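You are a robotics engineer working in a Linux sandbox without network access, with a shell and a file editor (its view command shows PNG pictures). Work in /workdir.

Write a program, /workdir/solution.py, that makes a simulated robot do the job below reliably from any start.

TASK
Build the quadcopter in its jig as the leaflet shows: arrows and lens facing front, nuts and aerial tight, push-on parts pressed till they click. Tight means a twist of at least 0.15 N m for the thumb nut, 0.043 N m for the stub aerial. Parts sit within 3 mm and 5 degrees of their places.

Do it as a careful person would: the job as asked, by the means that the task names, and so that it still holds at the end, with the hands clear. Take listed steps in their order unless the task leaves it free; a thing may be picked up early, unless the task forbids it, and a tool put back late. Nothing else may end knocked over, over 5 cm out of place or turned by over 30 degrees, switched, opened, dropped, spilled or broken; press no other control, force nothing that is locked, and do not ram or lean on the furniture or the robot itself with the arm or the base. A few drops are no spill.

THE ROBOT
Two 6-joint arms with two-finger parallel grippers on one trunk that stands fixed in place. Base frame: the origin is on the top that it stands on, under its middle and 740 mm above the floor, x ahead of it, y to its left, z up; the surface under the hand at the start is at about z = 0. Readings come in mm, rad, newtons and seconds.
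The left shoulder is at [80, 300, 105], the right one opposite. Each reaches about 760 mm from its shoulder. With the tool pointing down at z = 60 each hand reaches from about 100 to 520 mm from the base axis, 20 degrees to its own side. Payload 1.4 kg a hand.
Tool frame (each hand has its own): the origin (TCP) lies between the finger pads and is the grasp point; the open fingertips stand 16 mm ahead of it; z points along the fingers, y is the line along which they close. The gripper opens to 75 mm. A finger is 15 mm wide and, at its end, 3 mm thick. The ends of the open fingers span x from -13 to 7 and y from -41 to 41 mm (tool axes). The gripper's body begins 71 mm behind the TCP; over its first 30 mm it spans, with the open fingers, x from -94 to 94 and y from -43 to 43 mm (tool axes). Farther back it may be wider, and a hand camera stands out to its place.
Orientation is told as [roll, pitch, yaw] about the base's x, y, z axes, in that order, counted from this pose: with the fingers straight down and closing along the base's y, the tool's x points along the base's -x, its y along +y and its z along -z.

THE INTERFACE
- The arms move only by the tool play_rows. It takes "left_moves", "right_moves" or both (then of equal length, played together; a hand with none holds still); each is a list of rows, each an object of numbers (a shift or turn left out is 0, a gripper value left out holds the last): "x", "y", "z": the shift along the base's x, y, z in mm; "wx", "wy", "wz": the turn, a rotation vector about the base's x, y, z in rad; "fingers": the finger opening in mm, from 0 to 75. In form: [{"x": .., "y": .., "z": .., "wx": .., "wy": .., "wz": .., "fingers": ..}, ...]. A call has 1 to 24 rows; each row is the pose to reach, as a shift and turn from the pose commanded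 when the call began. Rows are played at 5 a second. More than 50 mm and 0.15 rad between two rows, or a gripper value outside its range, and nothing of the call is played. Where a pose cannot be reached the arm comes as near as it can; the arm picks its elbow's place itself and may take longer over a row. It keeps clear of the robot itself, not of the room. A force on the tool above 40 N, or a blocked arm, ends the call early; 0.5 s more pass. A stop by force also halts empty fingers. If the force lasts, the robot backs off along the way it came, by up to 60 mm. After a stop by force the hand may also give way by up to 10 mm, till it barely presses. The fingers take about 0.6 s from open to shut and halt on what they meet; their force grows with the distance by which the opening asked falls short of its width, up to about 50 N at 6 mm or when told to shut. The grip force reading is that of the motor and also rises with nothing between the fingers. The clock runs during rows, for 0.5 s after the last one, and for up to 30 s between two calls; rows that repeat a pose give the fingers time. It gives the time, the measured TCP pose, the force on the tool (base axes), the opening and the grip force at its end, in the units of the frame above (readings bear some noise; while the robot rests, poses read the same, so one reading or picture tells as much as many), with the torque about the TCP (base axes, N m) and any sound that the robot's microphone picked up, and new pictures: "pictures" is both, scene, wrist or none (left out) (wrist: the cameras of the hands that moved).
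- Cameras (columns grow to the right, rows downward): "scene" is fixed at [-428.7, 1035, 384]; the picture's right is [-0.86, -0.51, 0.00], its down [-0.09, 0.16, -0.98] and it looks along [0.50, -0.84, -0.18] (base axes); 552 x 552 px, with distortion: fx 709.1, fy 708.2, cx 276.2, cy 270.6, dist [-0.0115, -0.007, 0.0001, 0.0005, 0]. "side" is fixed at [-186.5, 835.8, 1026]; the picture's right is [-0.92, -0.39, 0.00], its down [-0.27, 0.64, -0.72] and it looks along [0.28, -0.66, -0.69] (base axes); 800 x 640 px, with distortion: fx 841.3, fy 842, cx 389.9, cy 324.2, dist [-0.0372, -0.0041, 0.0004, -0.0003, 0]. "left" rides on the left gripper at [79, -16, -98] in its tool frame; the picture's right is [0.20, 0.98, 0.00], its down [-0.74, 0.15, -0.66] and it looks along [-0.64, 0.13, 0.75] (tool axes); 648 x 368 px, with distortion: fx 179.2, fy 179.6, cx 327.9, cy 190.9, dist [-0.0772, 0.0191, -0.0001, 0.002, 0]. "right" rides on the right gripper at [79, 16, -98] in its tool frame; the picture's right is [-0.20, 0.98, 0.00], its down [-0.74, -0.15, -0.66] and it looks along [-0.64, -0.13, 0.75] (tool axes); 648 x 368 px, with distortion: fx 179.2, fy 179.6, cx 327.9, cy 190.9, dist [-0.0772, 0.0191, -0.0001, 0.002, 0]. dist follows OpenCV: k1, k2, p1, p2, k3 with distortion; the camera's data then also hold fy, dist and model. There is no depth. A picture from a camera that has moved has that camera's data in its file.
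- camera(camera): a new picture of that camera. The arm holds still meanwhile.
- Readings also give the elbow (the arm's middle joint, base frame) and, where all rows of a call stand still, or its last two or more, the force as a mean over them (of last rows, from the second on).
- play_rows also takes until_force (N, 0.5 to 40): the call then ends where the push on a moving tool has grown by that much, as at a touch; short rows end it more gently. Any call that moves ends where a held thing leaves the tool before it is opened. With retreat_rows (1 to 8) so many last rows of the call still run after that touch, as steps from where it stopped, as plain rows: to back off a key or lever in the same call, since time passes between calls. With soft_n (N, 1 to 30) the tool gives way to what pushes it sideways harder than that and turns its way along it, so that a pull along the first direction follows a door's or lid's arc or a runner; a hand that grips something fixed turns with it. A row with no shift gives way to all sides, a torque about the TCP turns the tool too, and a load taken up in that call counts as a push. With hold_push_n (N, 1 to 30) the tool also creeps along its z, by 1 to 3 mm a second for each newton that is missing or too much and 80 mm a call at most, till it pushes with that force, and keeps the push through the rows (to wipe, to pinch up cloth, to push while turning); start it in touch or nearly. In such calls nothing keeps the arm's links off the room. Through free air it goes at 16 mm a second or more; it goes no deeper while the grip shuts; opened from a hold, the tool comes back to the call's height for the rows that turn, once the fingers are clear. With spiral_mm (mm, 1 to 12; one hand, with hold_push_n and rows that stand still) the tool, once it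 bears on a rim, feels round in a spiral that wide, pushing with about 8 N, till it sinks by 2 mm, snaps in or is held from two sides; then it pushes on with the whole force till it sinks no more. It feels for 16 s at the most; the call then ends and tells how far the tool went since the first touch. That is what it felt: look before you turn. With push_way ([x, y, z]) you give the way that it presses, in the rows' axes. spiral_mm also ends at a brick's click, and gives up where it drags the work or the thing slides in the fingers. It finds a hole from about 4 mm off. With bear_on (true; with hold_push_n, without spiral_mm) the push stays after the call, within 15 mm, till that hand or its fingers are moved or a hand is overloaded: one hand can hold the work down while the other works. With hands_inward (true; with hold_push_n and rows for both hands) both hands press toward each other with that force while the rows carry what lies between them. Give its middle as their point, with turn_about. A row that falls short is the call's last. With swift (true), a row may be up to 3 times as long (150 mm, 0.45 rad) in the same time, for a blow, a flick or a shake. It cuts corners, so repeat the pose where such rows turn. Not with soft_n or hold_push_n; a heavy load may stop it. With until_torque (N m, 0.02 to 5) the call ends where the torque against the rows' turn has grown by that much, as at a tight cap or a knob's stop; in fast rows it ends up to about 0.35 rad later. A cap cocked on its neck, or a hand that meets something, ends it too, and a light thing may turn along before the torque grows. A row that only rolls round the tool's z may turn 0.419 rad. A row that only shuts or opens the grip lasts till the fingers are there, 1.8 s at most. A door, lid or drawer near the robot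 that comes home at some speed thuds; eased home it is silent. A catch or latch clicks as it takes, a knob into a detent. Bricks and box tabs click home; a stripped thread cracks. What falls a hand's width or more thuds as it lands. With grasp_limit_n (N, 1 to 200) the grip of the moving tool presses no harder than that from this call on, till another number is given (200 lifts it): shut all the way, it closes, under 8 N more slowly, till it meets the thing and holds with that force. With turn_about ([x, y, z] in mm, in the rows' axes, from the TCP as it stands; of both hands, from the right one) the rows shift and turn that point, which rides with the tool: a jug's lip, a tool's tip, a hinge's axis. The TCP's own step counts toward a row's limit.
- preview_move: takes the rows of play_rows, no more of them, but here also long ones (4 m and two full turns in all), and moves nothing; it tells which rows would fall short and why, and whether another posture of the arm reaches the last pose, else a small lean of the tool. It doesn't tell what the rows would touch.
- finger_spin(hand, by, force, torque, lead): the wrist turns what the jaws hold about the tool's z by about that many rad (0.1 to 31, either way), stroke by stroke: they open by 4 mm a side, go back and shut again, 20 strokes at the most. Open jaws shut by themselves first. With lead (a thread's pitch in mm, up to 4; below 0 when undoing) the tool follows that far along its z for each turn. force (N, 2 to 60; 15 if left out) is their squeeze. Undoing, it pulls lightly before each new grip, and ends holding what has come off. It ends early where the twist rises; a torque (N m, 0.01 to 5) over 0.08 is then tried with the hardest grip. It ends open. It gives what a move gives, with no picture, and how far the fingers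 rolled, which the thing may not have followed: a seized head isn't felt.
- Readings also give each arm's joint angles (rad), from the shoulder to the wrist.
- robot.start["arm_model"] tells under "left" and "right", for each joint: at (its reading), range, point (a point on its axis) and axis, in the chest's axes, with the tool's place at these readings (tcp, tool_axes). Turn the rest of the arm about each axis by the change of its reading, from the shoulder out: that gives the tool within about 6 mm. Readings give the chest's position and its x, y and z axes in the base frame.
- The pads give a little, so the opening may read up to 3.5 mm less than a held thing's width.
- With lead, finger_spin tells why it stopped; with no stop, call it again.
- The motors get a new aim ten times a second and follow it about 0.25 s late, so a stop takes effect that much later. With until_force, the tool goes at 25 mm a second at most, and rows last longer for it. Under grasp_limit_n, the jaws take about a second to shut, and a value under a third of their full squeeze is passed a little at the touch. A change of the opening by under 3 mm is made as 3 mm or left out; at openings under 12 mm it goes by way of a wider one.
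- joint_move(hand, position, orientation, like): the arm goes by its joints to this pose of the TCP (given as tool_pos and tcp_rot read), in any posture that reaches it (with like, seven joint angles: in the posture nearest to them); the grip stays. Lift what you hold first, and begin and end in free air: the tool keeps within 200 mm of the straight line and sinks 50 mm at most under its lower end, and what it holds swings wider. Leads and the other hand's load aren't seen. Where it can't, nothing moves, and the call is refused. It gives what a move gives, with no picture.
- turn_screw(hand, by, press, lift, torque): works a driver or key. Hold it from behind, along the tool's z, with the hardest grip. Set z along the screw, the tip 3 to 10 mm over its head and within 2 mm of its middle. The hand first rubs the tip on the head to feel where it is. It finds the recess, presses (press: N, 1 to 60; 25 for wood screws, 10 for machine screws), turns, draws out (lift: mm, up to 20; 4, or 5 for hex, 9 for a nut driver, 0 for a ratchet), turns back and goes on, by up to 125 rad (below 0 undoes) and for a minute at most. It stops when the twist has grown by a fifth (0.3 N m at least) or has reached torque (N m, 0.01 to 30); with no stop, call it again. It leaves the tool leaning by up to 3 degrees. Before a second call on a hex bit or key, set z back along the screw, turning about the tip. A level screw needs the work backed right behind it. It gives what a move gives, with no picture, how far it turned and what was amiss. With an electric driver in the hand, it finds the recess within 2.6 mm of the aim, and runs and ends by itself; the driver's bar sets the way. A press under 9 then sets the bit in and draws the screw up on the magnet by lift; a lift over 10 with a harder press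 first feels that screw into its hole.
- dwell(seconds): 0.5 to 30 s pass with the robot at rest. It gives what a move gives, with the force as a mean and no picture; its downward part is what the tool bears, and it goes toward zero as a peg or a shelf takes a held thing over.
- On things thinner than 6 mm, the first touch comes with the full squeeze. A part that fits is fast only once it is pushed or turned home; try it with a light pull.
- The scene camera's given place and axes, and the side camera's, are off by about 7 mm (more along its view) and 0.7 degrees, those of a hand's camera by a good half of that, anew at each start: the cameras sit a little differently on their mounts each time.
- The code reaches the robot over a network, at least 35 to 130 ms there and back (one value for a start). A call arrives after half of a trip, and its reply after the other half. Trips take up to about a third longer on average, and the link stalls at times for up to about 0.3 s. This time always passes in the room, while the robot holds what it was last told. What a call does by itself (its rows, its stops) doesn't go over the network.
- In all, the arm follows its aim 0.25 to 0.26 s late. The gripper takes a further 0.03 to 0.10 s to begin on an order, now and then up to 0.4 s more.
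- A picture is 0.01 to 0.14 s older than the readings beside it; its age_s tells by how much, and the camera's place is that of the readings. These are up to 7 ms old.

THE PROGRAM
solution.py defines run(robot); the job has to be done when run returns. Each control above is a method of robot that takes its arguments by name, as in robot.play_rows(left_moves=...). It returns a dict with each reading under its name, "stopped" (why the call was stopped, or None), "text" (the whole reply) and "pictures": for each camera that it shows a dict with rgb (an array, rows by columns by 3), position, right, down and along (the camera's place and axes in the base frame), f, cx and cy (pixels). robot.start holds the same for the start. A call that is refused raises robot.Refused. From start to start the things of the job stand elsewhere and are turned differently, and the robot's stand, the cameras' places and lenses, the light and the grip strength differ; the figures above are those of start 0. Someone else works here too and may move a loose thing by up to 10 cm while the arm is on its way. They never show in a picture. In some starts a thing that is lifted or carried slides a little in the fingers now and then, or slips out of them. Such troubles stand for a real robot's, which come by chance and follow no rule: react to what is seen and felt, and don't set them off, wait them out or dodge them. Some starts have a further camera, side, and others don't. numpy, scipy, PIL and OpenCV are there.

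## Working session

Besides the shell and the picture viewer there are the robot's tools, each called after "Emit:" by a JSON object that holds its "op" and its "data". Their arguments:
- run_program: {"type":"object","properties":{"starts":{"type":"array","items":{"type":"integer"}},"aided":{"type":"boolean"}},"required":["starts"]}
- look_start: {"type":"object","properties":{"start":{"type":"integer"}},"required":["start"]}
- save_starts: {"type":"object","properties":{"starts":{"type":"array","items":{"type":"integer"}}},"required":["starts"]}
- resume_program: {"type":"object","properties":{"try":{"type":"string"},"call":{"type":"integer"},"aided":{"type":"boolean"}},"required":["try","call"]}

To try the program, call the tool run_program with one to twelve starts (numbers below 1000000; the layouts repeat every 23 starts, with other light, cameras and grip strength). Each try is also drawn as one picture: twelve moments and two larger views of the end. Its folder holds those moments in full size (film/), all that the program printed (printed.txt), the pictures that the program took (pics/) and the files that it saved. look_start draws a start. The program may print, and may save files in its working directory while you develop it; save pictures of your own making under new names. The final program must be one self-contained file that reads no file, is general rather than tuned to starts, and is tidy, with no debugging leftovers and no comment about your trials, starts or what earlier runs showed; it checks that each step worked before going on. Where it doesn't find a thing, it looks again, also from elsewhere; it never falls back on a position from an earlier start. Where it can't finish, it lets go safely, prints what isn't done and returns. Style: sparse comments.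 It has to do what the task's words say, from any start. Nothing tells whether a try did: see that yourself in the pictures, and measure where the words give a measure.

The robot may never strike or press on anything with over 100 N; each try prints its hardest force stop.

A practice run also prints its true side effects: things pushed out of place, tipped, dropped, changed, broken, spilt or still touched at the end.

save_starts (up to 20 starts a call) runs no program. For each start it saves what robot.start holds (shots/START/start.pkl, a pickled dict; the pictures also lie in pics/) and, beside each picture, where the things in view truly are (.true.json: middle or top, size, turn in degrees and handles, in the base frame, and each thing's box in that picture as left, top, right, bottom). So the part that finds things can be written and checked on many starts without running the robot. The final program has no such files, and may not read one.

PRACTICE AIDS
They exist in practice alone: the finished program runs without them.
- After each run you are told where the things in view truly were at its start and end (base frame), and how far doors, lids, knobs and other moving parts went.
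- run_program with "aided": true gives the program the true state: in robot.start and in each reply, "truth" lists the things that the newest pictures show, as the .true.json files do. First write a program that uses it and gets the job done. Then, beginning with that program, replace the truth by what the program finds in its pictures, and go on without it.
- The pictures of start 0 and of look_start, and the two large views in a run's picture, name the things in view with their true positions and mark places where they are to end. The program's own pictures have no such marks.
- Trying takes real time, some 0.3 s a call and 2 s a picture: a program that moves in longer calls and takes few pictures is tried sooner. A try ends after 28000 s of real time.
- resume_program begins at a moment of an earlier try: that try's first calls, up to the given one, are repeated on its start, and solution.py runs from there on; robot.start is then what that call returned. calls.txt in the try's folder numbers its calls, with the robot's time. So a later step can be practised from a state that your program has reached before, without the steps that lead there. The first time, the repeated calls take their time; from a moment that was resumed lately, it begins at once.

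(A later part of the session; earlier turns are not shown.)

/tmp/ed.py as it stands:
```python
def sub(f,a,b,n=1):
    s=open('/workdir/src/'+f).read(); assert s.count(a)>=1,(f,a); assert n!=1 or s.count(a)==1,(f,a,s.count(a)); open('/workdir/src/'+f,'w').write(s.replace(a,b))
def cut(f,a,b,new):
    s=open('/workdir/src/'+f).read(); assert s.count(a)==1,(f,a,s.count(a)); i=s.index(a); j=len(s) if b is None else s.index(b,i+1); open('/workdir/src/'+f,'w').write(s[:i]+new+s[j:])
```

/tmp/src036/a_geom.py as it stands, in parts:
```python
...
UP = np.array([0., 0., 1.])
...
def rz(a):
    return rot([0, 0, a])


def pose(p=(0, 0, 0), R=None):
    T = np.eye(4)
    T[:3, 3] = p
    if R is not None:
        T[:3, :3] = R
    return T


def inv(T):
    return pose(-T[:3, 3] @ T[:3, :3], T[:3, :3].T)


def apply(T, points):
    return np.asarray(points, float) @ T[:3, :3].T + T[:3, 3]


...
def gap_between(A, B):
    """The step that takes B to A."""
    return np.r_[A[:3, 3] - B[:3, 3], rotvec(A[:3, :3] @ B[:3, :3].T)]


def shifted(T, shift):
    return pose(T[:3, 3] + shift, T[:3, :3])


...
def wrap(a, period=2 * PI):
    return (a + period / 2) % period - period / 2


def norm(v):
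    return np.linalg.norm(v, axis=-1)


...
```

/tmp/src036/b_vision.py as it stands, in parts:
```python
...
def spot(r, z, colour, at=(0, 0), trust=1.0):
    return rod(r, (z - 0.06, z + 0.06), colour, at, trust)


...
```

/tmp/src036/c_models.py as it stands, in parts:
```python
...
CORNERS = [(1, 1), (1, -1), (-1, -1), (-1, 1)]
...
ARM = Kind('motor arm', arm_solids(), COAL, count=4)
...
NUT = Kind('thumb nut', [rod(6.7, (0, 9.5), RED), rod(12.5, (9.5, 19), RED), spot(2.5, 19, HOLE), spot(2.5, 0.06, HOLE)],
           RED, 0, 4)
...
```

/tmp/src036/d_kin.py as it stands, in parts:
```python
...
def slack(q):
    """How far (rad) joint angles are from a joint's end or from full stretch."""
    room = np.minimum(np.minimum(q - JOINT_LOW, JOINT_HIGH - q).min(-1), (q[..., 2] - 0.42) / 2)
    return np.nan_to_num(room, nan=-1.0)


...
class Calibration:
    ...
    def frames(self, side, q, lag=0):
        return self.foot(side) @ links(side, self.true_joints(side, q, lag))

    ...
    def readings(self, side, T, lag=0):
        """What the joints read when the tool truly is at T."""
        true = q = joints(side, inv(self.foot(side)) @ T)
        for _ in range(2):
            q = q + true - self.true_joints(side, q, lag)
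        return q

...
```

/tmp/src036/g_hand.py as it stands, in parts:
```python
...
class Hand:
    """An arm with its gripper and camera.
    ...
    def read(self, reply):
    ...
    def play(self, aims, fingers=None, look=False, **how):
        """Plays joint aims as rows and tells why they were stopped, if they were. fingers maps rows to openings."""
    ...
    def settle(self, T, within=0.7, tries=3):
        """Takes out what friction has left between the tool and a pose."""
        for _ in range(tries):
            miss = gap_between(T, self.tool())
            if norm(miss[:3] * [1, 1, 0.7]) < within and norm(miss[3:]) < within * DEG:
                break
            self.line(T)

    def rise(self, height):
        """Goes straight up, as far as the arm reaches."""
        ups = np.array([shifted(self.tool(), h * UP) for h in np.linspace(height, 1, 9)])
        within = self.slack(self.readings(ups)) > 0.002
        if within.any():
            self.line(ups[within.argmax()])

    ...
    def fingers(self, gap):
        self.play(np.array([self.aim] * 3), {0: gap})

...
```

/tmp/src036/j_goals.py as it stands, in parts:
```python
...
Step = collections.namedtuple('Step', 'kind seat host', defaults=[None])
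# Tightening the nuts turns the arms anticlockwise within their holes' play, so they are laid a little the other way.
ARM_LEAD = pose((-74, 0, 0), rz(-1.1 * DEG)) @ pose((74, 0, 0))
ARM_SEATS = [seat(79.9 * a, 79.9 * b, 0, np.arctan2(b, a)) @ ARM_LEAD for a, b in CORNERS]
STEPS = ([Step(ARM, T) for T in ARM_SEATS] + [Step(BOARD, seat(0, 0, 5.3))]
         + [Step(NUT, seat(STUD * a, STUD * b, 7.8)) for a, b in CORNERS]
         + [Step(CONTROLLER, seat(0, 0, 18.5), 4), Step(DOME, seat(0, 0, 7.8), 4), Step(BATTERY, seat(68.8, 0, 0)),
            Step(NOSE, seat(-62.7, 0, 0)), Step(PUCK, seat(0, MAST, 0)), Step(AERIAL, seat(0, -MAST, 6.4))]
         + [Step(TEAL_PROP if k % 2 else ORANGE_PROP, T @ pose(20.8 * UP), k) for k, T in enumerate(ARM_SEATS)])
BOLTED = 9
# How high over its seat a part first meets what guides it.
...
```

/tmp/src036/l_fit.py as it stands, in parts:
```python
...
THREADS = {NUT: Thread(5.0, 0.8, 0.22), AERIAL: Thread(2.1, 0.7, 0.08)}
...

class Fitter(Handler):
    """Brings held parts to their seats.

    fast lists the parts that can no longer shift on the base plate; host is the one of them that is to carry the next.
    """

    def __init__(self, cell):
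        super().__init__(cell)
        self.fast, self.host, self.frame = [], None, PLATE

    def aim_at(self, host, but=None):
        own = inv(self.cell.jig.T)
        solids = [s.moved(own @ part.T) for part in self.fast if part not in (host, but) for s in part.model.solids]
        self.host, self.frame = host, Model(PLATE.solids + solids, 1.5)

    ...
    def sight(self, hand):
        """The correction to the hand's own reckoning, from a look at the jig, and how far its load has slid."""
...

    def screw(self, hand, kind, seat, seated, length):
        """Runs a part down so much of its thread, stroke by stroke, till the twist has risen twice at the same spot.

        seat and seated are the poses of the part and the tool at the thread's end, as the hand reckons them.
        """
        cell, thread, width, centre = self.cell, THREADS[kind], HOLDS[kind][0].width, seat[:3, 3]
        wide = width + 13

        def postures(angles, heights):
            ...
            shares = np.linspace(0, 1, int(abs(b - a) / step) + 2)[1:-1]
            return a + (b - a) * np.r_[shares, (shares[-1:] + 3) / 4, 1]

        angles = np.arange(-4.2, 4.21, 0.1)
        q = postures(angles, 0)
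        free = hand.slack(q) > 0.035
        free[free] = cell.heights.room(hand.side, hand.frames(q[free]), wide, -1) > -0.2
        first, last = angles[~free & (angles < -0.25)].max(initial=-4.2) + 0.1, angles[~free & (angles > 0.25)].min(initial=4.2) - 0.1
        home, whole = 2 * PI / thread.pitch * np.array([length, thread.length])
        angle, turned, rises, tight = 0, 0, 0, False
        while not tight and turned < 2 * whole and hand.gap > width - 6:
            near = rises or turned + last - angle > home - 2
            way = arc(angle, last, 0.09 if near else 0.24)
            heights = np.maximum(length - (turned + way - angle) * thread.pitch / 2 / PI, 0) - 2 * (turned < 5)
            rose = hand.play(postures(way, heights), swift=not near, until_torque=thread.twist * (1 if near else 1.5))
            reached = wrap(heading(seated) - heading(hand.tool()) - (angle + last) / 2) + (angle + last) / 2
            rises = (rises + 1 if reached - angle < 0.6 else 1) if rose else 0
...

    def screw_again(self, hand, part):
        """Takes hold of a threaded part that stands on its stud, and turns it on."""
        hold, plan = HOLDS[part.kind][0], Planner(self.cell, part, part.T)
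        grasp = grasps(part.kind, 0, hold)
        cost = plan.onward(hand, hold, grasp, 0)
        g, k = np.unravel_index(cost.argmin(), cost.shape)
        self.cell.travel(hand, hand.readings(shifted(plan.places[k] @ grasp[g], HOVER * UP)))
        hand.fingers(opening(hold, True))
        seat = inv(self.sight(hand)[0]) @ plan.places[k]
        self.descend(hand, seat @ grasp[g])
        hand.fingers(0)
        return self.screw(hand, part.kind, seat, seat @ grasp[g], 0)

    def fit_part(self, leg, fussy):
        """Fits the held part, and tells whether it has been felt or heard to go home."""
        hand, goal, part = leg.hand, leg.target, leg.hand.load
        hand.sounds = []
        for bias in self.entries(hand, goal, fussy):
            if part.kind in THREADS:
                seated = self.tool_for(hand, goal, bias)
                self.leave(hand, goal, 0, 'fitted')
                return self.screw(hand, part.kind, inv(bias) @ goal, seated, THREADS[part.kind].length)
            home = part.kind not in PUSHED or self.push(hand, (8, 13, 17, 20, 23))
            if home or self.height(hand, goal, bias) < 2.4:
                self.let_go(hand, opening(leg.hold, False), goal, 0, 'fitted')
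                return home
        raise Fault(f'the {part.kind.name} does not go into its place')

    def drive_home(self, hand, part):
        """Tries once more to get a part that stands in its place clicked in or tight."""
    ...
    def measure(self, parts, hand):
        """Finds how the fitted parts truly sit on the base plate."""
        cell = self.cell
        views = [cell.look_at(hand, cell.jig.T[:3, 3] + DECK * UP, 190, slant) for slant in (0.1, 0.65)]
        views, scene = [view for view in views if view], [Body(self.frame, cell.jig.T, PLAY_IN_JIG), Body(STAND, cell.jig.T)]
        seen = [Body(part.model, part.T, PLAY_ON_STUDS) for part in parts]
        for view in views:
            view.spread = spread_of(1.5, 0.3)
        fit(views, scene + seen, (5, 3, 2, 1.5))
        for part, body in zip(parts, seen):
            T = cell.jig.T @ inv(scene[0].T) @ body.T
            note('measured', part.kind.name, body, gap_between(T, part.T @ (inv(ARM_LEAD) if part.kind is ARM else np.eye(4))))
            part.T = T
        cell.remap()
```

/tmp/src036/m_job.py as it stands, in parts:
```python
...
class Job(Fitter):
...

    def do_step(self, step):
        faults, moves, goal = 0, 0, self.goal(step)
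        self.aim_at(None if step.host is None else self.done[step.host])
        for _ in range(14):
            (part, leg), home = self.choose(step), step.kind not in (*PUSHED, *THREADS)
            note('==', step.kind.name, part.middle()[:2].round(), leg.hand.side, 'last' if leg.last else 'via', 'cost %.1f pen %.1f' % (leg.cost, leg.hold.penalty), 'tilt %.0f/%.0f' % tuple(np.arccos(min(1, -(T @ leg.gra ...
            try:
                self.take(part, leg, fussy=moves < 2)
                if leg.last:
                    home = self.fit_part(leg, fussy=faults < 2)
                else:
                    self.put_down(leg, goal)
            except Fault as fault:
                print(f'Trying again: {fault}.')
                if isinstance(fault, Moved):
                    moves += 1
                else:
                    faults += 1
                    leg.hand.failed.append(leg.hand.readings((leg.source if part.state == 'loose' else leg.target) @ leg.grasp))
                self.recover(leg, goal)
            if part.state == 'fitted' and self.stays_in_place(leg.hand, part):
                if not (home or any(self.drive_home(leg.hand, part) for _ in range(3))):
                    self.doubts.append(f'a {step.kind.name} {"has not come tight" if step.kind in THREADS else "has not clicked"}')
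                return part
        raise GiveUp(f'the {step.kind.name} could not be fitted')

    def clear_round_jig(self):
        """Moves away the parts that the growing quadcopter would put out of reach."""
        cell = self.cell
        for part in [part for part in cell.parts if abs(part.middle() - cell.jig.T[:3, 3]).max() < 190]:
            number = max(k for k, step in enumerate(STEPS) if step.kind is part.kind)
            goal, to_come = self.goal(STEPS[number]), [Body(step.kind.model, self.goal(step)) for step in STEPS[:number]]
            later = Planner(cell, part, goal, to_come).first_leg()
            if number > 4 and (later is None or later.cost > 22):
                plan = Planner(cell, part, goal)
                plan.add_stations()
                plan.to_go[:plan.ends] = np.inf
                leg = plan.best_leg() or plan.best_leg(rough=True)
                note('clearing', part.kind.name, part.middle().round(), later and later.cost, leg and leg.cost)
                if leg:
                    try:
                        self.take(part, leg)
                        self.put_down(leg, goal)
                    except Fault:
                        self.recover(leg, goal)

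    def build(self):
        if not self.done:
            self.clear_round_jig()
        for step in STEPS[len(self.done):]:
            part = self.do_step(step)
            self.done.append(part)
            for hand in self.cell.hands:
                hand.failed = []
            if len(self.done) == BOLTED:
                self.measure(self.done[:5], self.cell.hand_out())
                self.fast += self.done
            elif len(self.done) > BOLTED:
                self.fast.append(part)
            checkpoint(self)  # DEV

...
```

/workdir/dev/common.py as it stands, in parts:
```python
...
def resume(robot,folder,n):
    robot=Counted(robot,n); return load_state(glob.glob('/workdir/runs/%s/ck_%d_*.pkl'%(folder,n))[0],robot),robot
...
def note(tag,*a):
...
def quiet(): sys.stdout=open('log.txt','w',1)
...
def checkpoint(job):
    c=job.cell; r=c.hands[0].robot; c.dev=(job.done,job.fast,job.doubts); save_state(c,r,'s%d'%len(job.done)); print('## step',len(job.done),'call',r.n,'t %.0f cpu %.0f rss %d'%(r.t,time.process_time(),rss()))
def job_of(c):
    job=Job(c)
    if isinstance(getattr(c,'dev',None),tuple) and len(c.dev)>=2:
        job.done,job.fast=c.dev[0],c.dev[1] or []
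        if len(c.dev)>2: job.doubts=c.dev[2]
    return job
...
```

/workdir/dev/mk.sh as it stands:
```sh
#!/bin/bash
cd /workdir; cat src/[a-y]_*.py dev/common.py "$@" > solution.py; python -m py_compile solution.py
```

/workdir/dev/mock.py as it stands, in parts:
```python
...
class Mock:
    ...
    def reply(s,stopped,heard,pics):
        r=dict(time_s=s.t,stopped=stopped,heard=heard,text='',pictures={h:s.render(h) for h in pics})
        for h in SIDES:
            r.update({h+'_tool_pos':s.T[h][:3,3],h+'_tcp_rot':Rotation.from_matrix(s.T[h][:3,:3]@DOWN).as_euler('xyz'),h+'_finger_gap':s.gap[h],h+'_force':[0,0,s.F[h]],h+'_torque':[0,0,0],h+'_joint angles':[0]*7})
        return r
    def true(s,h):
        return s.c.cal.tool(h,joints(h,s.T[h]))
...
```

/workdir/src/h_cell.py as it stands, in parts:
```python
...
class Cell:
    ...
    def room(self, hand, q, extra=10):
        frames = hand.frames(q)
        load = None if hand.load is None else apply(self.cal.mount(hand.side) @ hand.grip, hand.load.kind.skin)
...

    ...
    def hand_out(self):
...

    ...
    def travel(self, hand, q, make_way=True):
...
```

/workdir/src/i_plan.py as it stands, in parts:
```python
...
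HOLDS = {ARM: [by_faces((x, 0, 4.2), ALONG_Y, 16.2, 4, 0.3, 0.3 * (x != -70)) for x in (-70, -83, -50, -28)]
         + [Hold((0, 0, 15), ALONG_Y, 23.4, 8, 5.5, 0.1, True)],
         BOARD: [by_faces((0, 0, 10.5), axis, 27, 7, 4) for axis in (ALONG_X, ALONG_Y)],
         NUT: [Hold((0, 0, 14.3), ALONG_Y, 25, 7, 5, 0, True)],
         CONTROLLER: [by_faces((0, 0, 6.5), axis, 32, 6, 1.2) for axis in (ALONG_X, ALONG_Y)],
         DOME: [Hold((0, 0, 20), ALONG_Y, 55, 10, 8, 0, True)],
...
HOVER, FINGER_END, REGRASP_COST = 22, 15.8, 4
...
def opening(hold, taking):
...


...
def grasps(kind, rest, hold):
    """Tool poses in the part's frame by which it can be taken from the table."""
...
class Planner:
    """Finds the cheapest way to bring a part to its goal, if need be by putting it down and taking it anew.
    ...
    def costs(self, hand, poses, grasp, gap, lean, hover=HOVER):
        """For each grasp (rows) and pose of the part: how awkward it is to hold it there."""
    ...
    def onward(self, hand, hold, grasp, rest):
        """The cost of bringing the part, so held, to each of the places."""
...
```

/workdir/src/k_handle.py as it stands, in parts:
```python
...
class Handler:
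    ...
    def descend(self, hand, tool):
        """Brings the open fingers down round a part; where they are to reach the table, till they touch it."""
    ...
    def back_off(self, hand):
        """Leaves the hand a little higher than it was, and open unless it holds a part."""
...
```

```bash
cd /workdir && cut -c1-260 runs/041_start73/log.txt; python - <<'EOF'
import json,glob
for f in glob.glob('/workdir/shots/4/pics/000_side.true.json'):
    d=json.load(open(f)); print(d.keys())
    for t in d['things'][:20]: print({k:v for k,v in t.items() if k!='box'})
EOF
```

```text
arm 1 err [-3.3  -2.94 -0.03  0.    0.   -0.06]
cost 0.5436542248842426 right
jig #0 sup 0.56 ext 342 [-0.8  0.8 -0.1  0.1  0.   0. ] [ 0.1 -0.2 -0.   0.   0.  -0.6]
[([435.0, -35.0, 44.0], -49.0), ([439.0, 71.0, 44.0], 41.0), ([333.0, -33.0, 44.0], -134.0), ([334.0, 74.0, 44.0], 133.0), ([386.0, 19.0, 44.0], -91.0)]
closed 22.2 [ 1.8  0.6 -0.5] [([435.0, -35.0, 44.0], -49.0), ([439.0, 71.0, 44.0], 41.0), ([333.0, -33.0, 44.0], -134.0), ([334.0, 74.0, 44.0], 133.0), ([386.0, 19.0, 44.0], -90.0)]
1 moved 0.91 [-1.1 -0.8 -0.6] [([436.0, -34.0, 44.0], -49.0), ([439.0, 71.0, 44.0], 42.0), ([333.0, -33.0, 44.0], -134.0), ([334.0, 74.0, 44.0], 133.0), ([386.0, 19.0, 44.0], -90.0)]
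2 moved 2.02 [-1.7 -0.9 -1.2] [([436.0, -34.0, 44.0], -49.0), ([439.0, 72.0, 44.0], 42.0), ([334.0, -33.0, 44.0], -134.0), ([334.0, 74.0, 44.0], 133.0), ([386.0, 20.0, 45.0], -90.0)]
3 moved 2.71 [-1.8 -1.9 -0.7] [([436.0, -34.0, 44.0], -48.0), ([439.0, 72.0, 44.0], 42.0), ([334.0, -33.0, 44.0], -133.0), ([334.0, 74.0, 44.0], 133.0), ([386.0, 20.0, 45.0], -90.0)]
5 moved 3.53 [-2.7 -2.9  0.5] [([436.0, -33.0, 44.0], -48.0), ([438.0, 72.0, 44.0], 42.0), ([334.0, -34.0, 44.0], -133.0), ([333.0, 73.0, 44.0], 134.0), ([386.0, 19.0, 45.0], -89.0)]
7 moved 4.08 [-6.6 -5.  -0.4] [([437.0, -33.0, 44.0], -48.0), ([438.0, 72.0, 44.0], 43.0), ([334.0, -34.0, 44.0], -133.0), ([333.0, 73.0, 44.0], 134.0), ([386.0, 19.0, 45.0], -89.0)]
10 moved 4.84 [-6.7 -5.8  0.3] [([437.0, -33.0, 44.0], -48.0), ([438.0, 72.0, 44.0], 43.0), ([334.0, -34.0, 44.0], -133.0), ([333.0, 73.0, 44.0], 134.0), ([386.0, 19.0, 45.0], -89.0)]
0 moved 1.18 [ 0.1 -1.  -0.3] [([436.0, -34.0, 44.0], -48.0), ([439.0, 71.0, 44.0], 42.0), ([333.0, -34.0, 44.0], -133.0), ([333.0, 73.0, 44.0], 133.0), ([385.0, 19.0, 44.0], -90.0)]
left [([436.0, -34.0, 44.0], -48.0), ([439.0, 71.0, 44.0], 42.0), ([333.0, -34.0, 44.0], -133.0), ([333.0, 73.0, 44.0], 133.0), ([385.0, 19.0, 44.0], -90.0)]
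arm 0 err [ 2.25 -3.06 -0.01  0.    0.   -0.03]
cost 0.49468169588463284 left
jig #1 sup 0.44 ext 176 [-0.7 -1.2 -0.2 -0.1  0.1  0.1] [-0.3 -0.   0.  -0.  -0.   0. ]
[([436.0, -34.0, 44.0], -48.0), ([439.0, 71.0, 44.0], 42.0), ([333.0, -34.0, 44.0], -133.0), ([333.0, 73.0, 44.0], 133.0), ([385.0, 19.0, 44.0], -90.0)]
closed 22.2 [ 0.3 -0.5  1.7] [([436.0, -34.0, 44.0], -48.0), ([439.0, 71.0, 44.0], 42.0), ([333.0, -34.0, 44.0], -133.0), ([333.0, 73.0, 44.0], 133.0), ([385.0, 19.0, 44.0], -90.0)]
1 moved 0.82 [ 0.5 -0.9  1.1] [([436.0, -34.0, 44.0], -48.0), ([439.0, 71.0, 44.0], 42.0), ([333.0, -34.0, 44.0], -133.0), ([333.0, 73.0, 44.0], 133.0), ([385.0, 19.0, 44.0], -90.0)]
2 moved 2.53 [ 0.5 -0.3  0.8] [([436.0, -34.0, 44.0], -48.0), ([438.0, 72.0, 44.0], 42.0), ([333.0, -34.0, 44.0], -133.0), ([333.0, 73.0, 44.0], 134.0), ([385.0, 19.0, 44.0], -90.0)]
3 moved 2.64 [ 1.1 -1.5  1.1] [([436.0, -34.0, 44.0], -48.0), ([438.0, 72.0, 44.0], 42.0), ([333.0, -34.0, 44.0], -133.0), ([333.0, 73.0, 44.0], 134.0), ([385.0, 19.0, 44.0], -90.0)]
5 moved 3.72 [ 3.2 -4.   0.5] [([436.0, -33.0, 44.0], -48.0), ([438.0, 72.0, 44.0], 43.0), ([334.0, -34.0, 44.0], -133.0), ([333.0, 73.0, 44.0], 134.0), ([386.0, 19.0, 44.0], -89.0)]
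7 moved 4.28 [ 4.5 -5.9  0. ] [([436.0, -33.0, 44.0], -48.0), ([438.0, 72.0, 44.0], 43.0), ([334.0, -34.0, 44.0], -133.0), ([333.0, 73.0, 44.0], 134.0), ([386.0, 19.0, 44.0], -89.0)]
10 moved 5.27 [ 6.1 -7.4  0.7] [([437.0, -33.0, 44.0], -48.0), ([438.0, 72.0, 44.0], 43.0), ([334.0, -34.0, 44.0], -133.0), ([333.0, 73.0, 44.0], 134.0), ([386.0, 19.0, 44.0], -89.0)]
0 moved 1.25 [ 0.5 -0.5  0.7] [([436.0, -33.0, 44.0], -48.0), ([438.0, 72.0, 44.0], 42.0), ([334.0, -34.0, 44.0], -133.0), ([333.0, 73.0, 44.0], 134.0), ([386.0, 19.0, 44.0], -89.0)]
left [([436.0, -33.0, 44.0], -48.0), ([438.0, 72.0, 44.0], 42.0), ([334.0, -34.0, 44.0], -133.0), ([333.0, 73.0, 44.0], 134.0), ([386.0, 19.0, 44.0], -89.0)]
measured motor arm sup 0.69 ext 510 [ 1.3 -1.5  0.   0.   0.  -2.5]
measured motor arm sup 0.59 ext 661 [-1.4 -1.2 -0.   0.   0.  -1.3]
measured motor arm sup 0.49 ext 334 [-0.9  0.5 -0.   0.   0.  -0.4]
measured motor arm sup 0.65 ext 1062 [ 0.7  0.6  0.   0.  -0.  -1.7]
measured power board sup 0.44 ext 2116 [-0.3 -0.2 -0.  -0.   0.  -0.1]
dict_keys(['time_s', 'things'])
{'name': 'motor arm', 'centre': [202.0, 23.0, 14.0], 'size': [102.0, 25.0, 28.0], 'yaw': -120.0, 'tilt': 0, 'foot_top_z': [0.0, 28.0]}
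{'name': 'motor arm', 'centre': [317.0, 288.0, 14.0], 'size': [102.0, 25.0, 28.0], 'yaw': 35.0, 'tilt': 0, 'foot_top_z': [0.0, 28.0]}
{'name': 'motor arm', 'centre': [371.0, 174.0, 14.0], 'size': [102.0, 25.0, 28.0], 'yaw': -3.0, 'tilt': 0, 'foot_top_z': [0.0, 28.0]}
{'name': 'motor arm', 'centre': [542.0, 320.0, 14.0], 'size': [102.0, 25.0, 28.0], 'yaw': -42.0, 'tilt': 0, 'foot_top_z': [0.0, 28.0]}
{'name': 'power board', 'centre': [217.0, -205.0, 10.0], 'size': [86.0, 86.0, 19.0], 'yaw': 127.0, 'tilt': 0, 'foot_top_z': [0.0, 19.0]}
{'name': 'small battery', 'centre': [244.0, 178.0, 13.0], 'size': [56.0, 29.0, 26.0], 'yaw': -141.0, 'tilt': 0, 'foot_top_z': [0.0, 26.0]}
{'name': 'thumb nut', 'centre': [191.0, 323.0, 10.0], 'size': [25.0, 25.0, 19.0], 'yaw': -77.0, 'tilt': 0, 'foot_top_z': [0.0, 19.0]}
{'name': 'thumb nut', 'centre': [136.0, 398.0, 10.0], 'size': [25.0, 25.0, 19.0], 'yaw': -36.0, 'tilt': 0, 'foot_top_z': [0.0, 19.0]}
{'name': 'thumb nut', 'centre': [403.0, 357.0, 10.0], 'size': [25.0, 25.0, 19.0], 'yaw': -100.0, 'tilt': 0, 'foot_top_z': [0.0, 19.0]}
{'name': 'thumb nut', 'centre': [318.0, 414.0, 10.0], 'size': [25.0, 25.0, 19.0], 'yaw': -91.0, 'tilt': 0, 'foot_top_z': [0.0, 19.0]}
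{'name': 'flight controller', 'centre': [249.0, -68.0, 5.0], 'size': [32.0, 32.0, 9.0], 'yaw': -158.0, 'tilt': 0, 'foot_top_z': [0.0, 9.0]}
{'name': 'dome cover', 'centre': [380.0, -388.0, 20.0], 'size': [55.0, 55.0, 40.0], 'yaw': -167.0, 'tilt': 0, 'foot_top_z': [0.0, 40.0]}
{'name': 'nose camera', 'centre': [507.0, 459.0, 12.0], 'size': [22.0, 27.0, 24.0], 'yaw': -81.0, 'tilt': 0, 'foot_top_z': [0.0, 24.0]}
{'name': 'stub aerial', 'centre': [371.0, 454.0, 21.0], 'size': [15.0, 15.0, 42.0], 'yaw': -110.0, 'tilt': 0, 'foot_top_z': [0.0, 42.0]}
{'name': 'positioning puck', 'centre': [392.0, -145.0, 12.0], 'size': [26.0, 26.0, 34.0], 'yaw': -171.0, 'tilt': 81, 'foot_top_z': [-4.0, 27.0]}
{'name': 'teal propeller', 'centre': [280.0, -431.0, 9.0], 'size': [88.0, 15.0, 17.0], 'yaw': -26.0, 'tilt': 0, 'foot_top_z': [0.0, 17.0]}
```

```bash
cd /workdir && ls runs/036_start{69,71,73,74,76}/ck_*_s5.pkl; cat > dev/e20.py <<'EOF'
def arms_true(h,c):
    out={}
    for t in h.reply.get('truth',[]):
        d=np.array(t['centre'][:2])-c.jig.T[:2,3]
        if 'motor arm' in t['name']: out[CORNERS.index(tuple(np.sign(d)))]='%4d %4d %+d'%(*t['centre'][:2],wrap(t['yaw']-45,90))
        if 'board' in t['name']: out[4]='%4d %4d %d %+d t%d'%(*t['centre'],wrap(t['yaw'],90),t['tilt'])
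    return ' | '.join(out.get(k,' '*12) for k in range(5))
_pl=Hand.play
LAST=['']
def _p2(self,aims,fingers=None,look=False,**how):
    r=_pl(self,aims,fingers,look,**how); s=arms_true(self,CELL[0])
    if s!=LAST[0]: print('   T',s,' F',self.force.round(0),'fingers' if fingers else '',r and r[:20])
    LAST[0]=s; return r
Hand.play=_p2
CELL=[None]
def run(robot):
    quiet(); c,robot=resume(robot,FOLDER,CALL); job=job_of(c); robot.cap=robot.t+700; CELL[0]=c
    try:
        for step in STEPS[5:7]:
            job.done.append(job.do_step(step))
    except BaseException: traceback.print_exc(file=sys.stdout)
EOF
echo "FOLDER,CALL='036_start73',$(ls runs/036_start73/ck_*_s5.pkl | sed 's/.*ck_//; s/_.*//')" > /tmp/cfg.py; cat /tmp/cfg.py; dev/mk.sh dev/e20.py /tmp/cfg.py
```

```text
runs/036_start69/ck_249_s5.pkl
runs/036_start71/ck_214_s5.pkl
runs/036_start73/ck_229_s5.pkl
runs/036_start74/ck_236_s5.pkl
runs/036_start76/ck_222_s5.pkl
FOLDER,CALL='036_start73',229
```

Emit:
{"op": "resume_program", "data": {"try": "036_start73", "call": 229, "aided": true}}

```text
start 73: the program ran to its end; ended at 747 s after 114 calls; force stops 0; side effects: none; picture: runs/042_start73/film.png
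truly, at the start (base frame, mm): motor arm middle [202.0, 23.0, 14.0], turned -120.0 degrees; motor arm middle [317.0, 288.0, 14.0], turned 35.0 degrees; motor arm middle [371.0, 174.0, 14.0], turned -3.0 degrees; motor arm middle [542.0, 320.0, 14.0], turned -42.0 degrees; power board middle [217.0, -205.0, 10.0], turned 127.0 degrees; small battery middle [244.0, 178.0, 13.0], turned -141.0 degrees; thumb nut middle [191.0, 323.0, 10.0], turned -77.0 degrees; thumb nut middle [136.0, 398.0, 10.0], turned -36.0 degrees; thumb nut middle [403.0, 357.0, 10.0], turned -100.0 degrees; thumb nut middle [318.0, 414.0, 10.0], turned -91.0 degrees; flight controller middle [249.0, -68.0, 5.0], turned -158.0 degrees; dome cover middle [380.0, -388.0, 20.0], turned -167.0 degrees; nose camera middle [507.0, 459.0, 12.0], turned -81.0 degrees; stub aerial middle [371.0, 454.0, 21.0], turned -110.0 degrees; positioning puck middle [392.0, -145.0, 12.0], turned -171.0 degrees; teal propeller middle [280.0, -431.0, 9.0], turned -26.0 degrees
truly, at the end (base frame, mm): motor arm middle [436.0, -34.0, 44.0], turned -47.0 degrees; motor arm middle [439.0, 71.0, 44.0], turned 42.0 degrees; motor arm middle [331.0, -30.0, 44.0], turned -139.0 degrees; motor arm middle [335.0, 75.0, 44.0], turned 131.0 degrees; power board middle [385.0, 19.0, 44.0], turned -91.0 degrees; small battery middle [244.0, 178.0, 13.0], turned -141.0 degrees; thumb nut middle [191.0, 323.0, 10.0], turned -77.0 degrees; thumb nut middle [136.0, 398.0, 10.0], turned -36.0 degrees; thumb nut middle [419.0, -14.0, 47.0], turned 149.0 degrees; thumb nut middle [419.0, 54.0, 47.0], turned 178.0 degrees; flight controller middle [249.0, -68.0, 5.0], turned -158.0 degrees; dome cover middle [380.0, -388.0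, 20.0], turned -167.0 degrees; nose camera middle [507.0, 459.0, 12.0], turned -81.0 degrees; stub aerial middle [371.0, 454.0, 21.0], turned -110.0 degrees; positioning puck middle [392.0, -145.0, 12.0], turned -171.0 degrees; teal propeller middle [280.0, -431.0, 9.0], turned -26.0 degrees
```

```bash
cd /workdir && grep -v '^\(jig\|held\|hover\|closed\)' runs/042_start73/log.txt | sed 's/TRUE.*//' | cut -c1-150
```

```text
== thumb nut [322. 410.] left last cost 3.2 pen 0.0 tilt 9/9 t 428.9
   T  438   72 -1 |  437  -34 -1 |  331  -32 -1 |  332   74 -1 |  384   20 45 +0 t0  F [2. 1. 1.]  None
goal [419.3  47.3  37.8]
lined up [-0.1 -0.1 15.1 -0.1  0.1 -0. ]
lowered [ 0.4  0.4  6.7 -0.   0.2  0.1] gap 22.2 F [-1.5  1.8  0.2]  
   T  438   72 -1 |  437  -34 -1 |  331  -32 -2 |  332   74 -2 |  384   20 45 +0 t1  F [ 1. -1.  1.]  None
lowered [ 0.6  0.4  4.9 -0.1 -0.2  0.1] gap 22.2 F [ 1.4 -1.4  0.8]  
   T  438   72 -1 |  437  -34 -1 |  331  -32 -2 |  332   74 -1 |  384   20 45 +0 t0  F [1. 0. 2.]  None
 stroke turned 2.29 gap 21.8 F [0.7 0.2 2.4] [-0.01, 0.2, 0.0]  
   T  438   72 -1 |  437  -34 -1 |  331  -32 -2 |  333   73 -1 |  385   20 45 +0 t0  F [ 0.  0. -0.] fingers None
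   T  439   72 -1 |  437  -34 -1 |  331  -31 -3 |  334   73 -1 |  385   20 45 -1 t0  F [-0.  1. -0.]  None
 stroke turned 6.28 gap 22.2 F [-0.2  0.9 -0.5] [-0.05, 0.03, 0.01]  
   T  438   72 -1 |  437  -34 -1 |  331  -31 -3 |  334   73 -2 |  385   20 45 -1 t0  F [-0. -0.  0.] fingers None
   T  439   71 -1 |  437  -34 -1 |  331  -31 -3 |  334   74 -2 |  385   20 45 -1 t0  F [-2.  2. -0.]  None
 stroke turned 10.27 gap 22.2 F [-2.   2.3 -0.3] [0.01, -0.11, 0.04]  
   T  438   72 -1 |  437  -33 -1 |  331  -31 -3 |  334   74 -2 |  385   20 45 -1 t0  F [-1.  1.  0.]  None
 stroke turned 14.26 gap 22.2 F [-1.3  1.4  0.3] [-0.04, 0.0, 0.04]  
   T  438   72 -1 |  437  -33 -1 |  331  -31 -3 |  333   74 -2 |  385   20 45 -1 t0  F [ 0.  1. -0.] fingers None
   T  439   71 -1 |  437  -33 +0 |  331  -31 -2 |  334   74 -3 |  385   20 45 -1 t0  F [ 0. -0.  0.]  None
 stroke turned 18.25 gap 22.2 F [ 0.2 -0.2  0.3] [-0.11, 0.06, 0.07]  
   T  438   72 -2 |  437  -33 +0 |  331  -32 -2 |  334   74 -3 |  385   19 45 +0 t0  F [ 1. -0.  0.] fingers None
   T  439   71 -2 |  437  -33 +0 |  331  -32 -2 |  334   74 -4 |  386   19 45 +0 t1  F [ 0.  1. -0.]  None
 stroke turned 22.24 gap 22.2 F [ 0.3  0.8 -0.2] [-0.06, -0.08, 0.01]  
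   T  438   71 -2 |  437  -33 +0 |  331  -32 -2 |  334   74 -3 |  385   19 45 +0 t0  F [-1.  1.  0.] fingers None
   T  439   71 -3 |  437  -34 -1 |  332  -32 -2 |  335   74 -4 |  386   19 45 -1 t0  F [-1. -0. -0.]  None
 stroke turned 26.22 gap 21.8 F [-1.4 -0.5 -0.1] [0.03, 0.01, -0.01]  
   T  439   71 -3 |  437  -33 -1 |  332  -32 -2 |  335   74 -4 |  386   19 45 -1 t0  F [-1. -1. -1.] fingers None
   T  439   72 -3 |  437  -33 -1 |  332  -32 -1 |  334   74 -3 |  386   20 45 +0 t0  F [-1.  1.  0.]  None
 stroke turned 30.22 gap 21.8 F [-0.8  0.9  0.4] [0.0, -0.1, 0.0]  
   T  439   72 -2 |  437  -33 -1 |  332  -32 -1 |  334   74 -3 |  386   19 45 +0 t0  F [ 0. -1.  0.] fingers None
   T  439   71 -2 |  437  -33 -1 |  331  -31 -2 |  335   75 -4 |  386   20 45 -1 t0  F [ 2. -2.  1.]  None
 stroke turned 34.21 gap 22.2 F [ 2.  -1.8  1.3] [0.1, -0.04, 0.04]  
   T  439   72 -3 |  437  -34 -1 |  331  -31 -2 |  334   74 -4 |  386   19 45 +0 t0  F [ 1. -1.  0.] fingers None
   T  439   71 -3 |  436  -34 -2 |  331  -31 -2 |  335   75 -4 |  386   19 45 -1 t0  F [-1.  1.  0.]  None
 stroke turned 38.20 gap 22.2 F [-1.1  0.7  0.2] [-0.14, -0.14, 0.02]  
   T  438   72 -2 |  437  -33 -1 |  332  -31 -3 |  334   74 -3 |  386   20 45 +0 t0  F [ 1. -0.  0.] fingers None
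   T  438   71 -2 |  437  -33 -1 |  332  -32 -3 |  334   74 -3 |  386   19 45 +0 t0  F [-0.  1. -1.]  stopped in row 8 (le
 stroke turned 38.80 gap 22.2 F [-0.2  1.  -0.6] [-0.1, -0.17, -0.05] stopped in row 8 (left hand): the torque grew by the amount asked; the 
   T  439   71 -3 |  436  -34 -2 |  331  -31 -4 |  335   75 -4 |  385   19 45 -1 t0  F [-0. -2. -0.]  None
 stroke on gap 21.8 F [-0.1 -1.7 -0.5] [0.1, -0.02, 0.34]  
   T  438   71 -2 |  436  -33 -1 |  331  -31 -3 |  334   74 -4 |  385   19 45 +0 t0  F [ 0. -0.  0.] fingers None
   T  438   72 -2 |  437  -32 -1 |  332  -32 -2 |  334   74 -3 |  385   19 45 +1 t0  F [-2.  0.  1.]  stopped in row 3 (le
 stroke turned 39.18 gap 21.8 F [-1.5  0.5  1.2] [-0.15, -0.14, -0.06] stopped in row 3 (left hand): the torque grew by the amount asked; the 
   T  439   71 -3 |  436  -34 -2 |  331  -31 -4 |  335   75 -4 |  385   19 45 -1 t0  F [-1. -0. -0.]  None
 stroke on gap 21.8 F [-1.4 -0.4 -0.1] [0.12, 0.0, 0.47]  
   T  439   71 -3 |  436  -34 -2 |  331  -31 -4 |  335   75 -4 |  385   19 44 -1 t0  F [ 0. -1.  1.] fingers None
fitted #6 sup 0.82 ext 176 match 0.11 shown 1.00 [ 0.1  0.   0.1 -0.   0.1  0.7]
== thumb nut [406. 353.] left last cost 5.8 pen 0.0 tilt 18/18 t 582.4
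goal [418.6 -20.5  37.8]
lined up [ 0.3 -0.6 15.5 -0.  -0.  -0.3]
lowered [ 0.1 -0.2  8.9  0.   0.1  0.1] gap 22.2 F [ 1.  -0.8  0.1]  
   T  439   71 -3 |  436  -34 -2 |  331  -31 -3 |  335   75 -4 |  385   19 44 -1 t0  F [ 2. -1.  2.]  None
lowered [ 0.3 -0.1  4.6 -0.2 -0.3  0. ] gap 22.2 F [ 2.5 -1.1  1.9]  
   T  439   71 -3 |  436  -34 -2 |  331  -31 -3 |  335   75 -4 |  385   19 45 -1 t0  F [-2.  2. -3.]  None
 stroke turned 1.29 gap 22.2 F [-2.1  1.9 -2.6] [-0.14, 0.01, 0.05]  
   T  438   71 -3 |  436  -34 -2 |  331  -31 -3 |  334   74 -4 |  385   19 44 +0 t0  F [0. 1. 1.] fingers None
   T  439   71 -3 |  436  -34 -2 |  331  -31 -3 |  334   74 -4 |  385   19 45 -1 t0  F [ 2. -1.  0.]  None
 stroke turned 4.09 gap 23.7 F [ 2.  -1.   0.2] [-0.03, 0.15, 0.06]  
   T  439   71 -3 |  436  -34 -2 |  331  -31 -3 |  334   74 -4 |  385   19 44 +0 t0  F [-1.  1.  2.] fingers None
   T  439   71 -3 |  436  -34 -2 |  331  -31 -3 |  335   74 -4 |  385   19 45 -1 t0  F [-3.  2.  0.]  None
 stroke turned 6.89 gap 22.2 F [-2.6  1.7  0.3] [-0.12, 0.03, 0.01]  
   T  439   71 -3 |  436  -34 -1 |  331  -31 -3 |  334   74 -4 |  385   19 45 +0 t0  F [-0.  1.  0.] fingers None
   T  439   71 -3 |  436  -34 -2 |  331  -31 -3 |  334   74 -4 |  385   19 44 +0 t0  F [-3.  2. -0.]  None
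 stroke turned 9.68 gap 23.7 F [-2.6  1.8 -0.3] [-0.05, 0.02, 0.05]  
 stroke turned 12.49 gap 22.2 F [-2.9  1.2 -0.5] [-0.1, -0.01, 0.0]  
   T  438   71 -2 |  437  -34 -1 |  331  -32 -3 |  334   74 -4 |  385   19 44 +0 t0  F [ 1. -0.  1.] fingers None
   T  439   71 -3 |  436  -34 -2 |  331  -31 -3 |  334   74 -4 |  385   19 45 +0 t0  F [-2.  3.  1.]  None
 stroke turned 15.28 gap 23.7 F [-2.5  2.6  0.7] [-0.17, 0.07, 0.02]  
   T  439   71 -3 |  436  -34 -2 |  331  -31 -3 |  334   74 -4 |  385   19 44 +0 t0  F [1. 1. 0.] fingers None
 stroke turned 18.08 gap 22.2 F [-0.3 -0.6  1.4] [-0.03, 0.13, 0.03]  
   T  439   71 -3 |  436  -33 -2 |  331  -31 -3 |  334   74 -4 |  385   19 44 +0 t0  F [ 1. -0.  1.] fingers None
   T  439   71 -3 |  436  -34 -2 |  331  -31 -3 |  335   75 -4 |  385   19 45 -1 t0  F [-1. -0. -0.]  None
 stroke turned 20.87 gap 23.7 F [-1.2 -0.2 -0.4] [0.15, 0.23, 0.04]  
   T  439   71 -3 |  436  -34 -2 |  331  -31 -3 |  335   75 -4 |  385   19 44 -1 t0  F [-1.  0. -0.] fingers None
   T  439   71 -3 |  436  -34 -2 |  331  -31 -4 |  335   75 -4 |  385   19 45 -1 t0  F [-3.  3.  1.]  None
 stroke turned 23.67 gap 22.2 F [-2.9  2.9  1.3] [-0.19, 0.02, 0.02]  
   T  439   71 -3 |  436  -34 -2 |  331  -31 -3 |  334   74 -4 |  385   19 44 +0 t0  F [-2.  2.  0.] fingers None
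   T  439   71 -3 |  436  -34 -2 |  330  -31 -3 |  335   75 -4 |  385   19 45 -1 t0  F [ 1. -1.  1.]  None
 stroke turned 26.46 gap 23.7 F [ 1.4 -1.4  1.4] [-0.05, 0.23, 0.02]  
   T  439   71 -3 |  436  -34 -2 |  330  -31 -4 |  335   75 -4 |  385   19 44 -1 t0  F [-0.  1. -1.] fingers None
   T  439   71 -3 |  436  -34 -2 |  330  -30 -4 |  335   75 -4 |  385   19 45 -1 t0  F [ 2. -2. -1.]  None
 stroke turned 29.27 gap 22.2 F [ 2.1 -1.6 -0.6] [0.09, 0.09, 0.05]  
   T  439   71 -3 |  436  -34 -2 |  331  -31 -4 |  335   74 -4 |  385   19 44 +0 t0  F [-2.  0.  0.] fingers None
   T  439   71 -3 |  436  -34 -2 |  330  -31 -4 |  335   75 -4 |  385   19 45 -1 t0  F [ 3. -2.  2.]  None
 stroke turned 32.07 gap 23.7 F [ 3.1 -2.   2.5] [-0.23, 0.02, 0.03]  
   T  439   71 -3 |  436  -34 -2 |  331  -31 -4 |  335   75 -4 |  385   19 44 -1 t0  F [ 2. -0.  2.] fingers None
   T  439   71 -3 |  436  -33 -2 |  330  -30 -4 |  335   75 -4 |  385   20 45 -1 t0  F [ 1. -0.  1.]  None
 stroke turned 34.86 gap 22.2 F [ 0.8 -0.5  0.7] [0.06, 0.26, 0.01]  
   T  438   71 -2 |  437  -33 -1 |  331  -32 -3 |  334   74 -3 |  385   19 44 +0 t0  F [ 1. -1.  2.] fingers None
   T  439   71 -3 |  436  -34 -2 |  331  -31 -3 |  335   74 -4 |  386   19 45 +0 t0  F [-4.  3.  0.]  None
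 stroke turned 37.66 gap 23.7 F [-3.5  3.   0.3] [-0.19, 0.1, -0.03]  
   T  439   71 -3 |  436  -34 -1 |  331  -31 -3 |  334   74 -4 |  385   19 44 +0 t0  F [-0.  0.  1.] fingers None
   T  438   71 -2 |  437  -33 -1 |  331  -32 -3 |  334   74 -3 |  385   19 44 +0 t0  F [ 2. -0.  0.]  stopped in row 15 (l
 stroke turned 38.84 gap 22.2 F [ 1.6 -0.2  0. ] [-0.03, 0.17, -0.07] stopped in row 15 (left hand): the torque grew by the amount asked; th 
   T  439   71 -3 |  436  -34 -2 |  331  -30 -4 |  335   75 -4 |  385   19 44 -1 t0  F [-2.  1. -0.]  None
 stroke on gap 22.2 F [-1.6  0.9 -0.5] [-0.07, -0.07, 0.26]  
   T  439   71 -3 |  436  -34 -2 |  331  -31 -3 |  335   75 -4 |  385   19 44 -1 t0  F [ 1. -1.  0.] fingers None
   T  438   72 -2 |  437  -32 +0 |  332  -32 -2 |  333   74 -3 |  385   19 45 +1 t0  F [ 0.  1. -1.]  stopped in row 2 (le
 stroke turned 39.15 gap 23.7 F [ 0.2  0.8 -0.9] [0.1, 0.07, -0.06] stopped in row 2 (left hand): the torque grew by the amount asked; the 
   T  439   71 -3 |  436  -34 -2 |  331  -30 -4 |  335   75 -4 |  385   19 44 -1 t0  F [ 0.  0. -0.]  None
 stroke on gap 23.7 F [ 0.5  0.  -0.2] [-0.06, -0.05, 0.27]  
fitted #13 sup 0.87 ext 172 match 0.40 shown 1.00 [ 0.2  0.2  0.   0.1 -0.2  0.7]
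```

```bash
cd /workdir && cat > /tmp/e1.py <<'EOF'
exec(open('/tmp/ed.py').read())
cut('j_goals.py','# Tightening the nuts turns','STEPS = (','''ARM_SEATS = [seat(79.9 * a, 79.9 * b, 0, np.arctan2(b, a)) for a, b in CORNERS]
''')
sub('j_goals.py','BOLTED = 9','CLAMPED, BOLTED = 6, 9')
sub('l_fit.py',"gap_between(T, part.T @ (inv(ARM_LEAD) if part.kind is ARM else np.eye(4))))","gap_between(T, part.T))")
cut('l_fit.py','    def screw(self, hand, kind','        home, whole =','''    def turning(self, hand, kind, seat, seated):
        """The postures, by clockwise angle and height, that turn a part on its stud, and the angles' free range.

        seat and seated are the poses of the part and the tool at the thread's end, as the hand reckons them.
        """
        def postures(angles, heights):
            return hand.readings(np.array([pose(seat[:3, 3] + z * UP, rz(-a)) @ pose(-seat[:3, 3]) @ seated
                                           for a, z in np.broadcast(angles, heights)]))

        angles = np.arange(-4.2, 4.21, 0.1)
        q = postures(angles, 0)
        free = hand.slack(q) > 0.035
        free[free] = self.cell.heights.room(hand.side, hand.frames(q[free]), opening(HOLDS[kind][0], True), -1) > -0.2
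        return (postures, angles[~free & (angles < -0.25)].max(initial=-4.2) + 0.1,
                angles[~free & (angles > 0.25)].min(initial=4.2) - 0.1)

    def screw(self, hand, kind, seat, seated, length):
        """Runs a part down so much of its thread, stroke by stroke, till the twist has risen twice at the same spot."""
        thread, width, wide = THREADS[kind], HOLDS[kind][0].width, opening(HOLDS[kind][0], True) - 1
        postures, first, last = self.turning(hand, kind, seat, seated)
''')
cut('l_fit.py','    def screw_again(self','    def fit_part(','''    def reach_round(self, hand, hold, T, grasp):
        """Brings the open fingers down round a fitted part, and returns its pose as the hand reckons it."""
        self.cell.travel(hand, hand.readings(shifted(T @ grasp, HOVER * UP)))
        hand.fingers(opening(hold, True))
        T = inv(self.sight(hand)[0]) @ T
        self.descend(hand, T @ grasp)
        return T

    def reach_round_thread(self, hand, part):
        hold, plan = HOLDS[part.kind][0], Planner(self.cell, part, part.T)
        grasp = grasps(part.kind, 0, hold)
        cost = plan.onward(hand, hold, grasp, 0)
        g, k = np.unravel_index(cost.argmin(), cost.shape)
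        seat = self.reach_round(hand, hold, plan.places[k], grasp[g])
        return seat, seat @ grasp[g]

    def screw_again(self, hand, part):
        poses = self.reach_round_thread(hand, part)
        hand.fingers(0)
        return self.screw(hand, part.kind, *poses, 0)

    def slacken(self, hand, nut):
        postures, first, last = self.turning(hand, NUT, *self.reach_round_thread(hand, nut))
        start = np.clip(first + SLACK, 0, last)
        ahead = np.r_[arc(0, start, 0.12), [start] * 4]
        hand.play(postures(np.r_[ahead, arc(start, max(start - SLACK, first), 0.12)], 0), {len(ahead) - 3: 0})
        hand.fingers(opening(HOLDS[NUT][0], True))
        hand.rise(HOVER)

    def straighten(self, arm, seat):
        """Swings a loose motor arm to its seat by shutting the fingers on the motor from there."""
        hold, plan = HOLDS[ARM][-1], Planner(self.cell, arm, seat)
        grasp = grasps(ARM, 0, hold)
        cost = np.array([plan.costs(hand, seat[None], grasp, opening(hold, True), 30)[:, 0] for hand in self.cell.hands])
        h, g = np.unravel_index(cost.argmin(), cost.shape)
        if np.isfinite(cost[h, g]):
            hand = self.cell.hands[h]
            self.aim_at(arm)
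            tool = self.reach_round(hand, hold, seat, grasp[g]) @ grasp[g]
            hand.fingers(0)
            hand.settle(tool, 0.4)
            note(' straightened', gap_between(hand.tool(), tool), hand)
            hand.fingers(opening(hold, True))
            hand.rise(HOVER)
            arm.T = seat

''')
sub('l_fit.py','''

class Fitter(Handler):''','''SLACK = 1.4


def arc(a, b, step):
    """Angles from a to b that slow down at the end."""
    shares = np.linspace(0, 1, int(abs(b - a) / step) + 2)[1:-1]
    return a + (b - a) * np.r_[shares, (shares[-1:] + 3) / 4, 1]


class Fitter(Handler):''')
sub('m_job.py','''    def clear_round_jig(self):''','''    def true_up(self, hand, nut):
        """The arms creep round while the first nut is run down, and it then clamps all four: sets them straight."""
        arms, seats = self.done[:4], self.cell.jig.T @ ARM_SEATS
        for allowed in (1.6, 2, 2.3, 2.6):
            self.aim_at(None)
            self.measure(self.done[:5], hand)
            off = [norm((arm.T - seat)[:2, 3]) for arm, seat in zip(arms, seats)]
            note('askew', np.round(off, 1), [round(apply(inv(seat), arm.T[:3, 3])[1], 1) for arm, seat in zip(arms, seats)])
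            if max(off) < allowed:
                return
            try:
                self.slacken(hand, nut)
                for arm, seat in itertools.compress(zip(arms, seats), np.greater(off, 1.1)):
                    self.straighten(arm, seat)
            except Fault as fault:
                print(f'Trying again: {fault}.')
                self.back_off(self.cell.hand_out())
            self.aim_at(None)
            self.secure(hand, nut)

    def clear_round_jig(self):''')
sub('m_job.py','''                if not (home or any(self.drive_home(leg.hand, part) for _ in range(3))):
                    self.doubts.append(f'a {step.kind.name} {"has not come tight" if step.kind in THREADS else "has not clicked"}')
                return part''','''                if not home:
                    self.secure(leg.hand, part)
                return part''')
sub('m_job.py','''    def do_step(self, step):''','''    def secure(self, hand, part):
        if not any(self.drive_home(hand, part) for _ in range(3)):
            self.doubts.append(f'a {part.kind.name} {"has not come tight" if part.kind in THREADS else "has not clicked"}')

    def do_step(self, step):''')
sub('m_job.py','''            if len(self.done) == BOLTED:''','''            if len(self.done) == CLAMPED:
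                self.true_up(self.cell.hand_out(), part)
            elif len(self.done) == BOLTED:''')
s=open('/workdir/dev/e20.py').read()
s=s.replace("""        for step in STEPS[5:7]:
            job.done.append(job.do_step(step))
""","""        Hand.play=_pl; job.done.append(job.do_step(STEPS[5])); checkpoint(job); Hand.play=_p2
        job.true_up(c.hand_out(),job.done[-1]); print('t',robot.t)
""").replace('robot.t+700','robot.t+900')
open('/workdir/dev/e20.py','w').write(s)
EOF
python /tmp/e1.py; grep -n ARM_LEAD src/*.py dev/common.py dev/lib.py; dev/mk.sh dev/e20.py /tmp/cfg.py; sed -n '/def screw(self/,/return tight/p' src/l_fit.py
```

```text
    def screw(self, hand, kind, seat, seated, length):
        """Runs a part down so much of its thread, stroke by stroke, till the twist has risen twice at the same spot."""
        thread, width, wide = THREADS[kind], HOLDS[kind][0].width, opening(HOLDS[kind][0], True) - 1
        postures, first, last = self.turning(hand, kind, seat, seated)
        home, whole = 2 * PI / thread.pitch * np.array([length, thread.length])
        angle, turned, rises, tight = 0, 0, 0, False
        while not tight and turned < 2 * whole and hand.gap > width - 6:
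            near = rises or turned + last - angle > home - 2
            way = arc(angle, last, 0.09 if near else 0.24)
            heights = np.maximum(length - (turned + way - angle) * thread.pitch / 2 / PI, 0) - 2 * (turned < 5)
            rose = hand.play(postures(way, heights), swift=not near, until_torque=thread.twist * (1 if near else 1.5))
            reached = wrap(heading(seated) - heading(hand.tool()) - (angle + last) / 2) + (angle + last) / 2
            rises = (rises + 1 if reached - angle < 0.6 else 1) if rose else 0
            note(' stroke', 'turned %.2f' % (turned + reached - angle), hand, hand.reply[hand.side + '_torque'], said(hand)[:70])
            if rose and reached < last - 0.1:
                way = arc(reached, min(reached + 0.3, last), 0.06)
                hand.play(postures(way, heights[0]))
                reached = way[-1]
                note(' stroke', 'on', hand, hand.reply[hand.side + '_torque'], said(hand)[:70])
            turned += reached - angle
            tight = rises > (1 if turned >= 0.9 * home else 5)
            if not tight:
                angle = max(first, reached - 1.3) if rose else first
                back = postures(np.r_[[reached] * 2, arc(reached, angle, 0.24), [angle] * 4], max(heights[-1], 0))
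                hand.play(back, {0: wide, len(back) - 3: 0}, swift=True)
        hand.fingers(wide)
        hand.rise(HOVER)
        return tight
```

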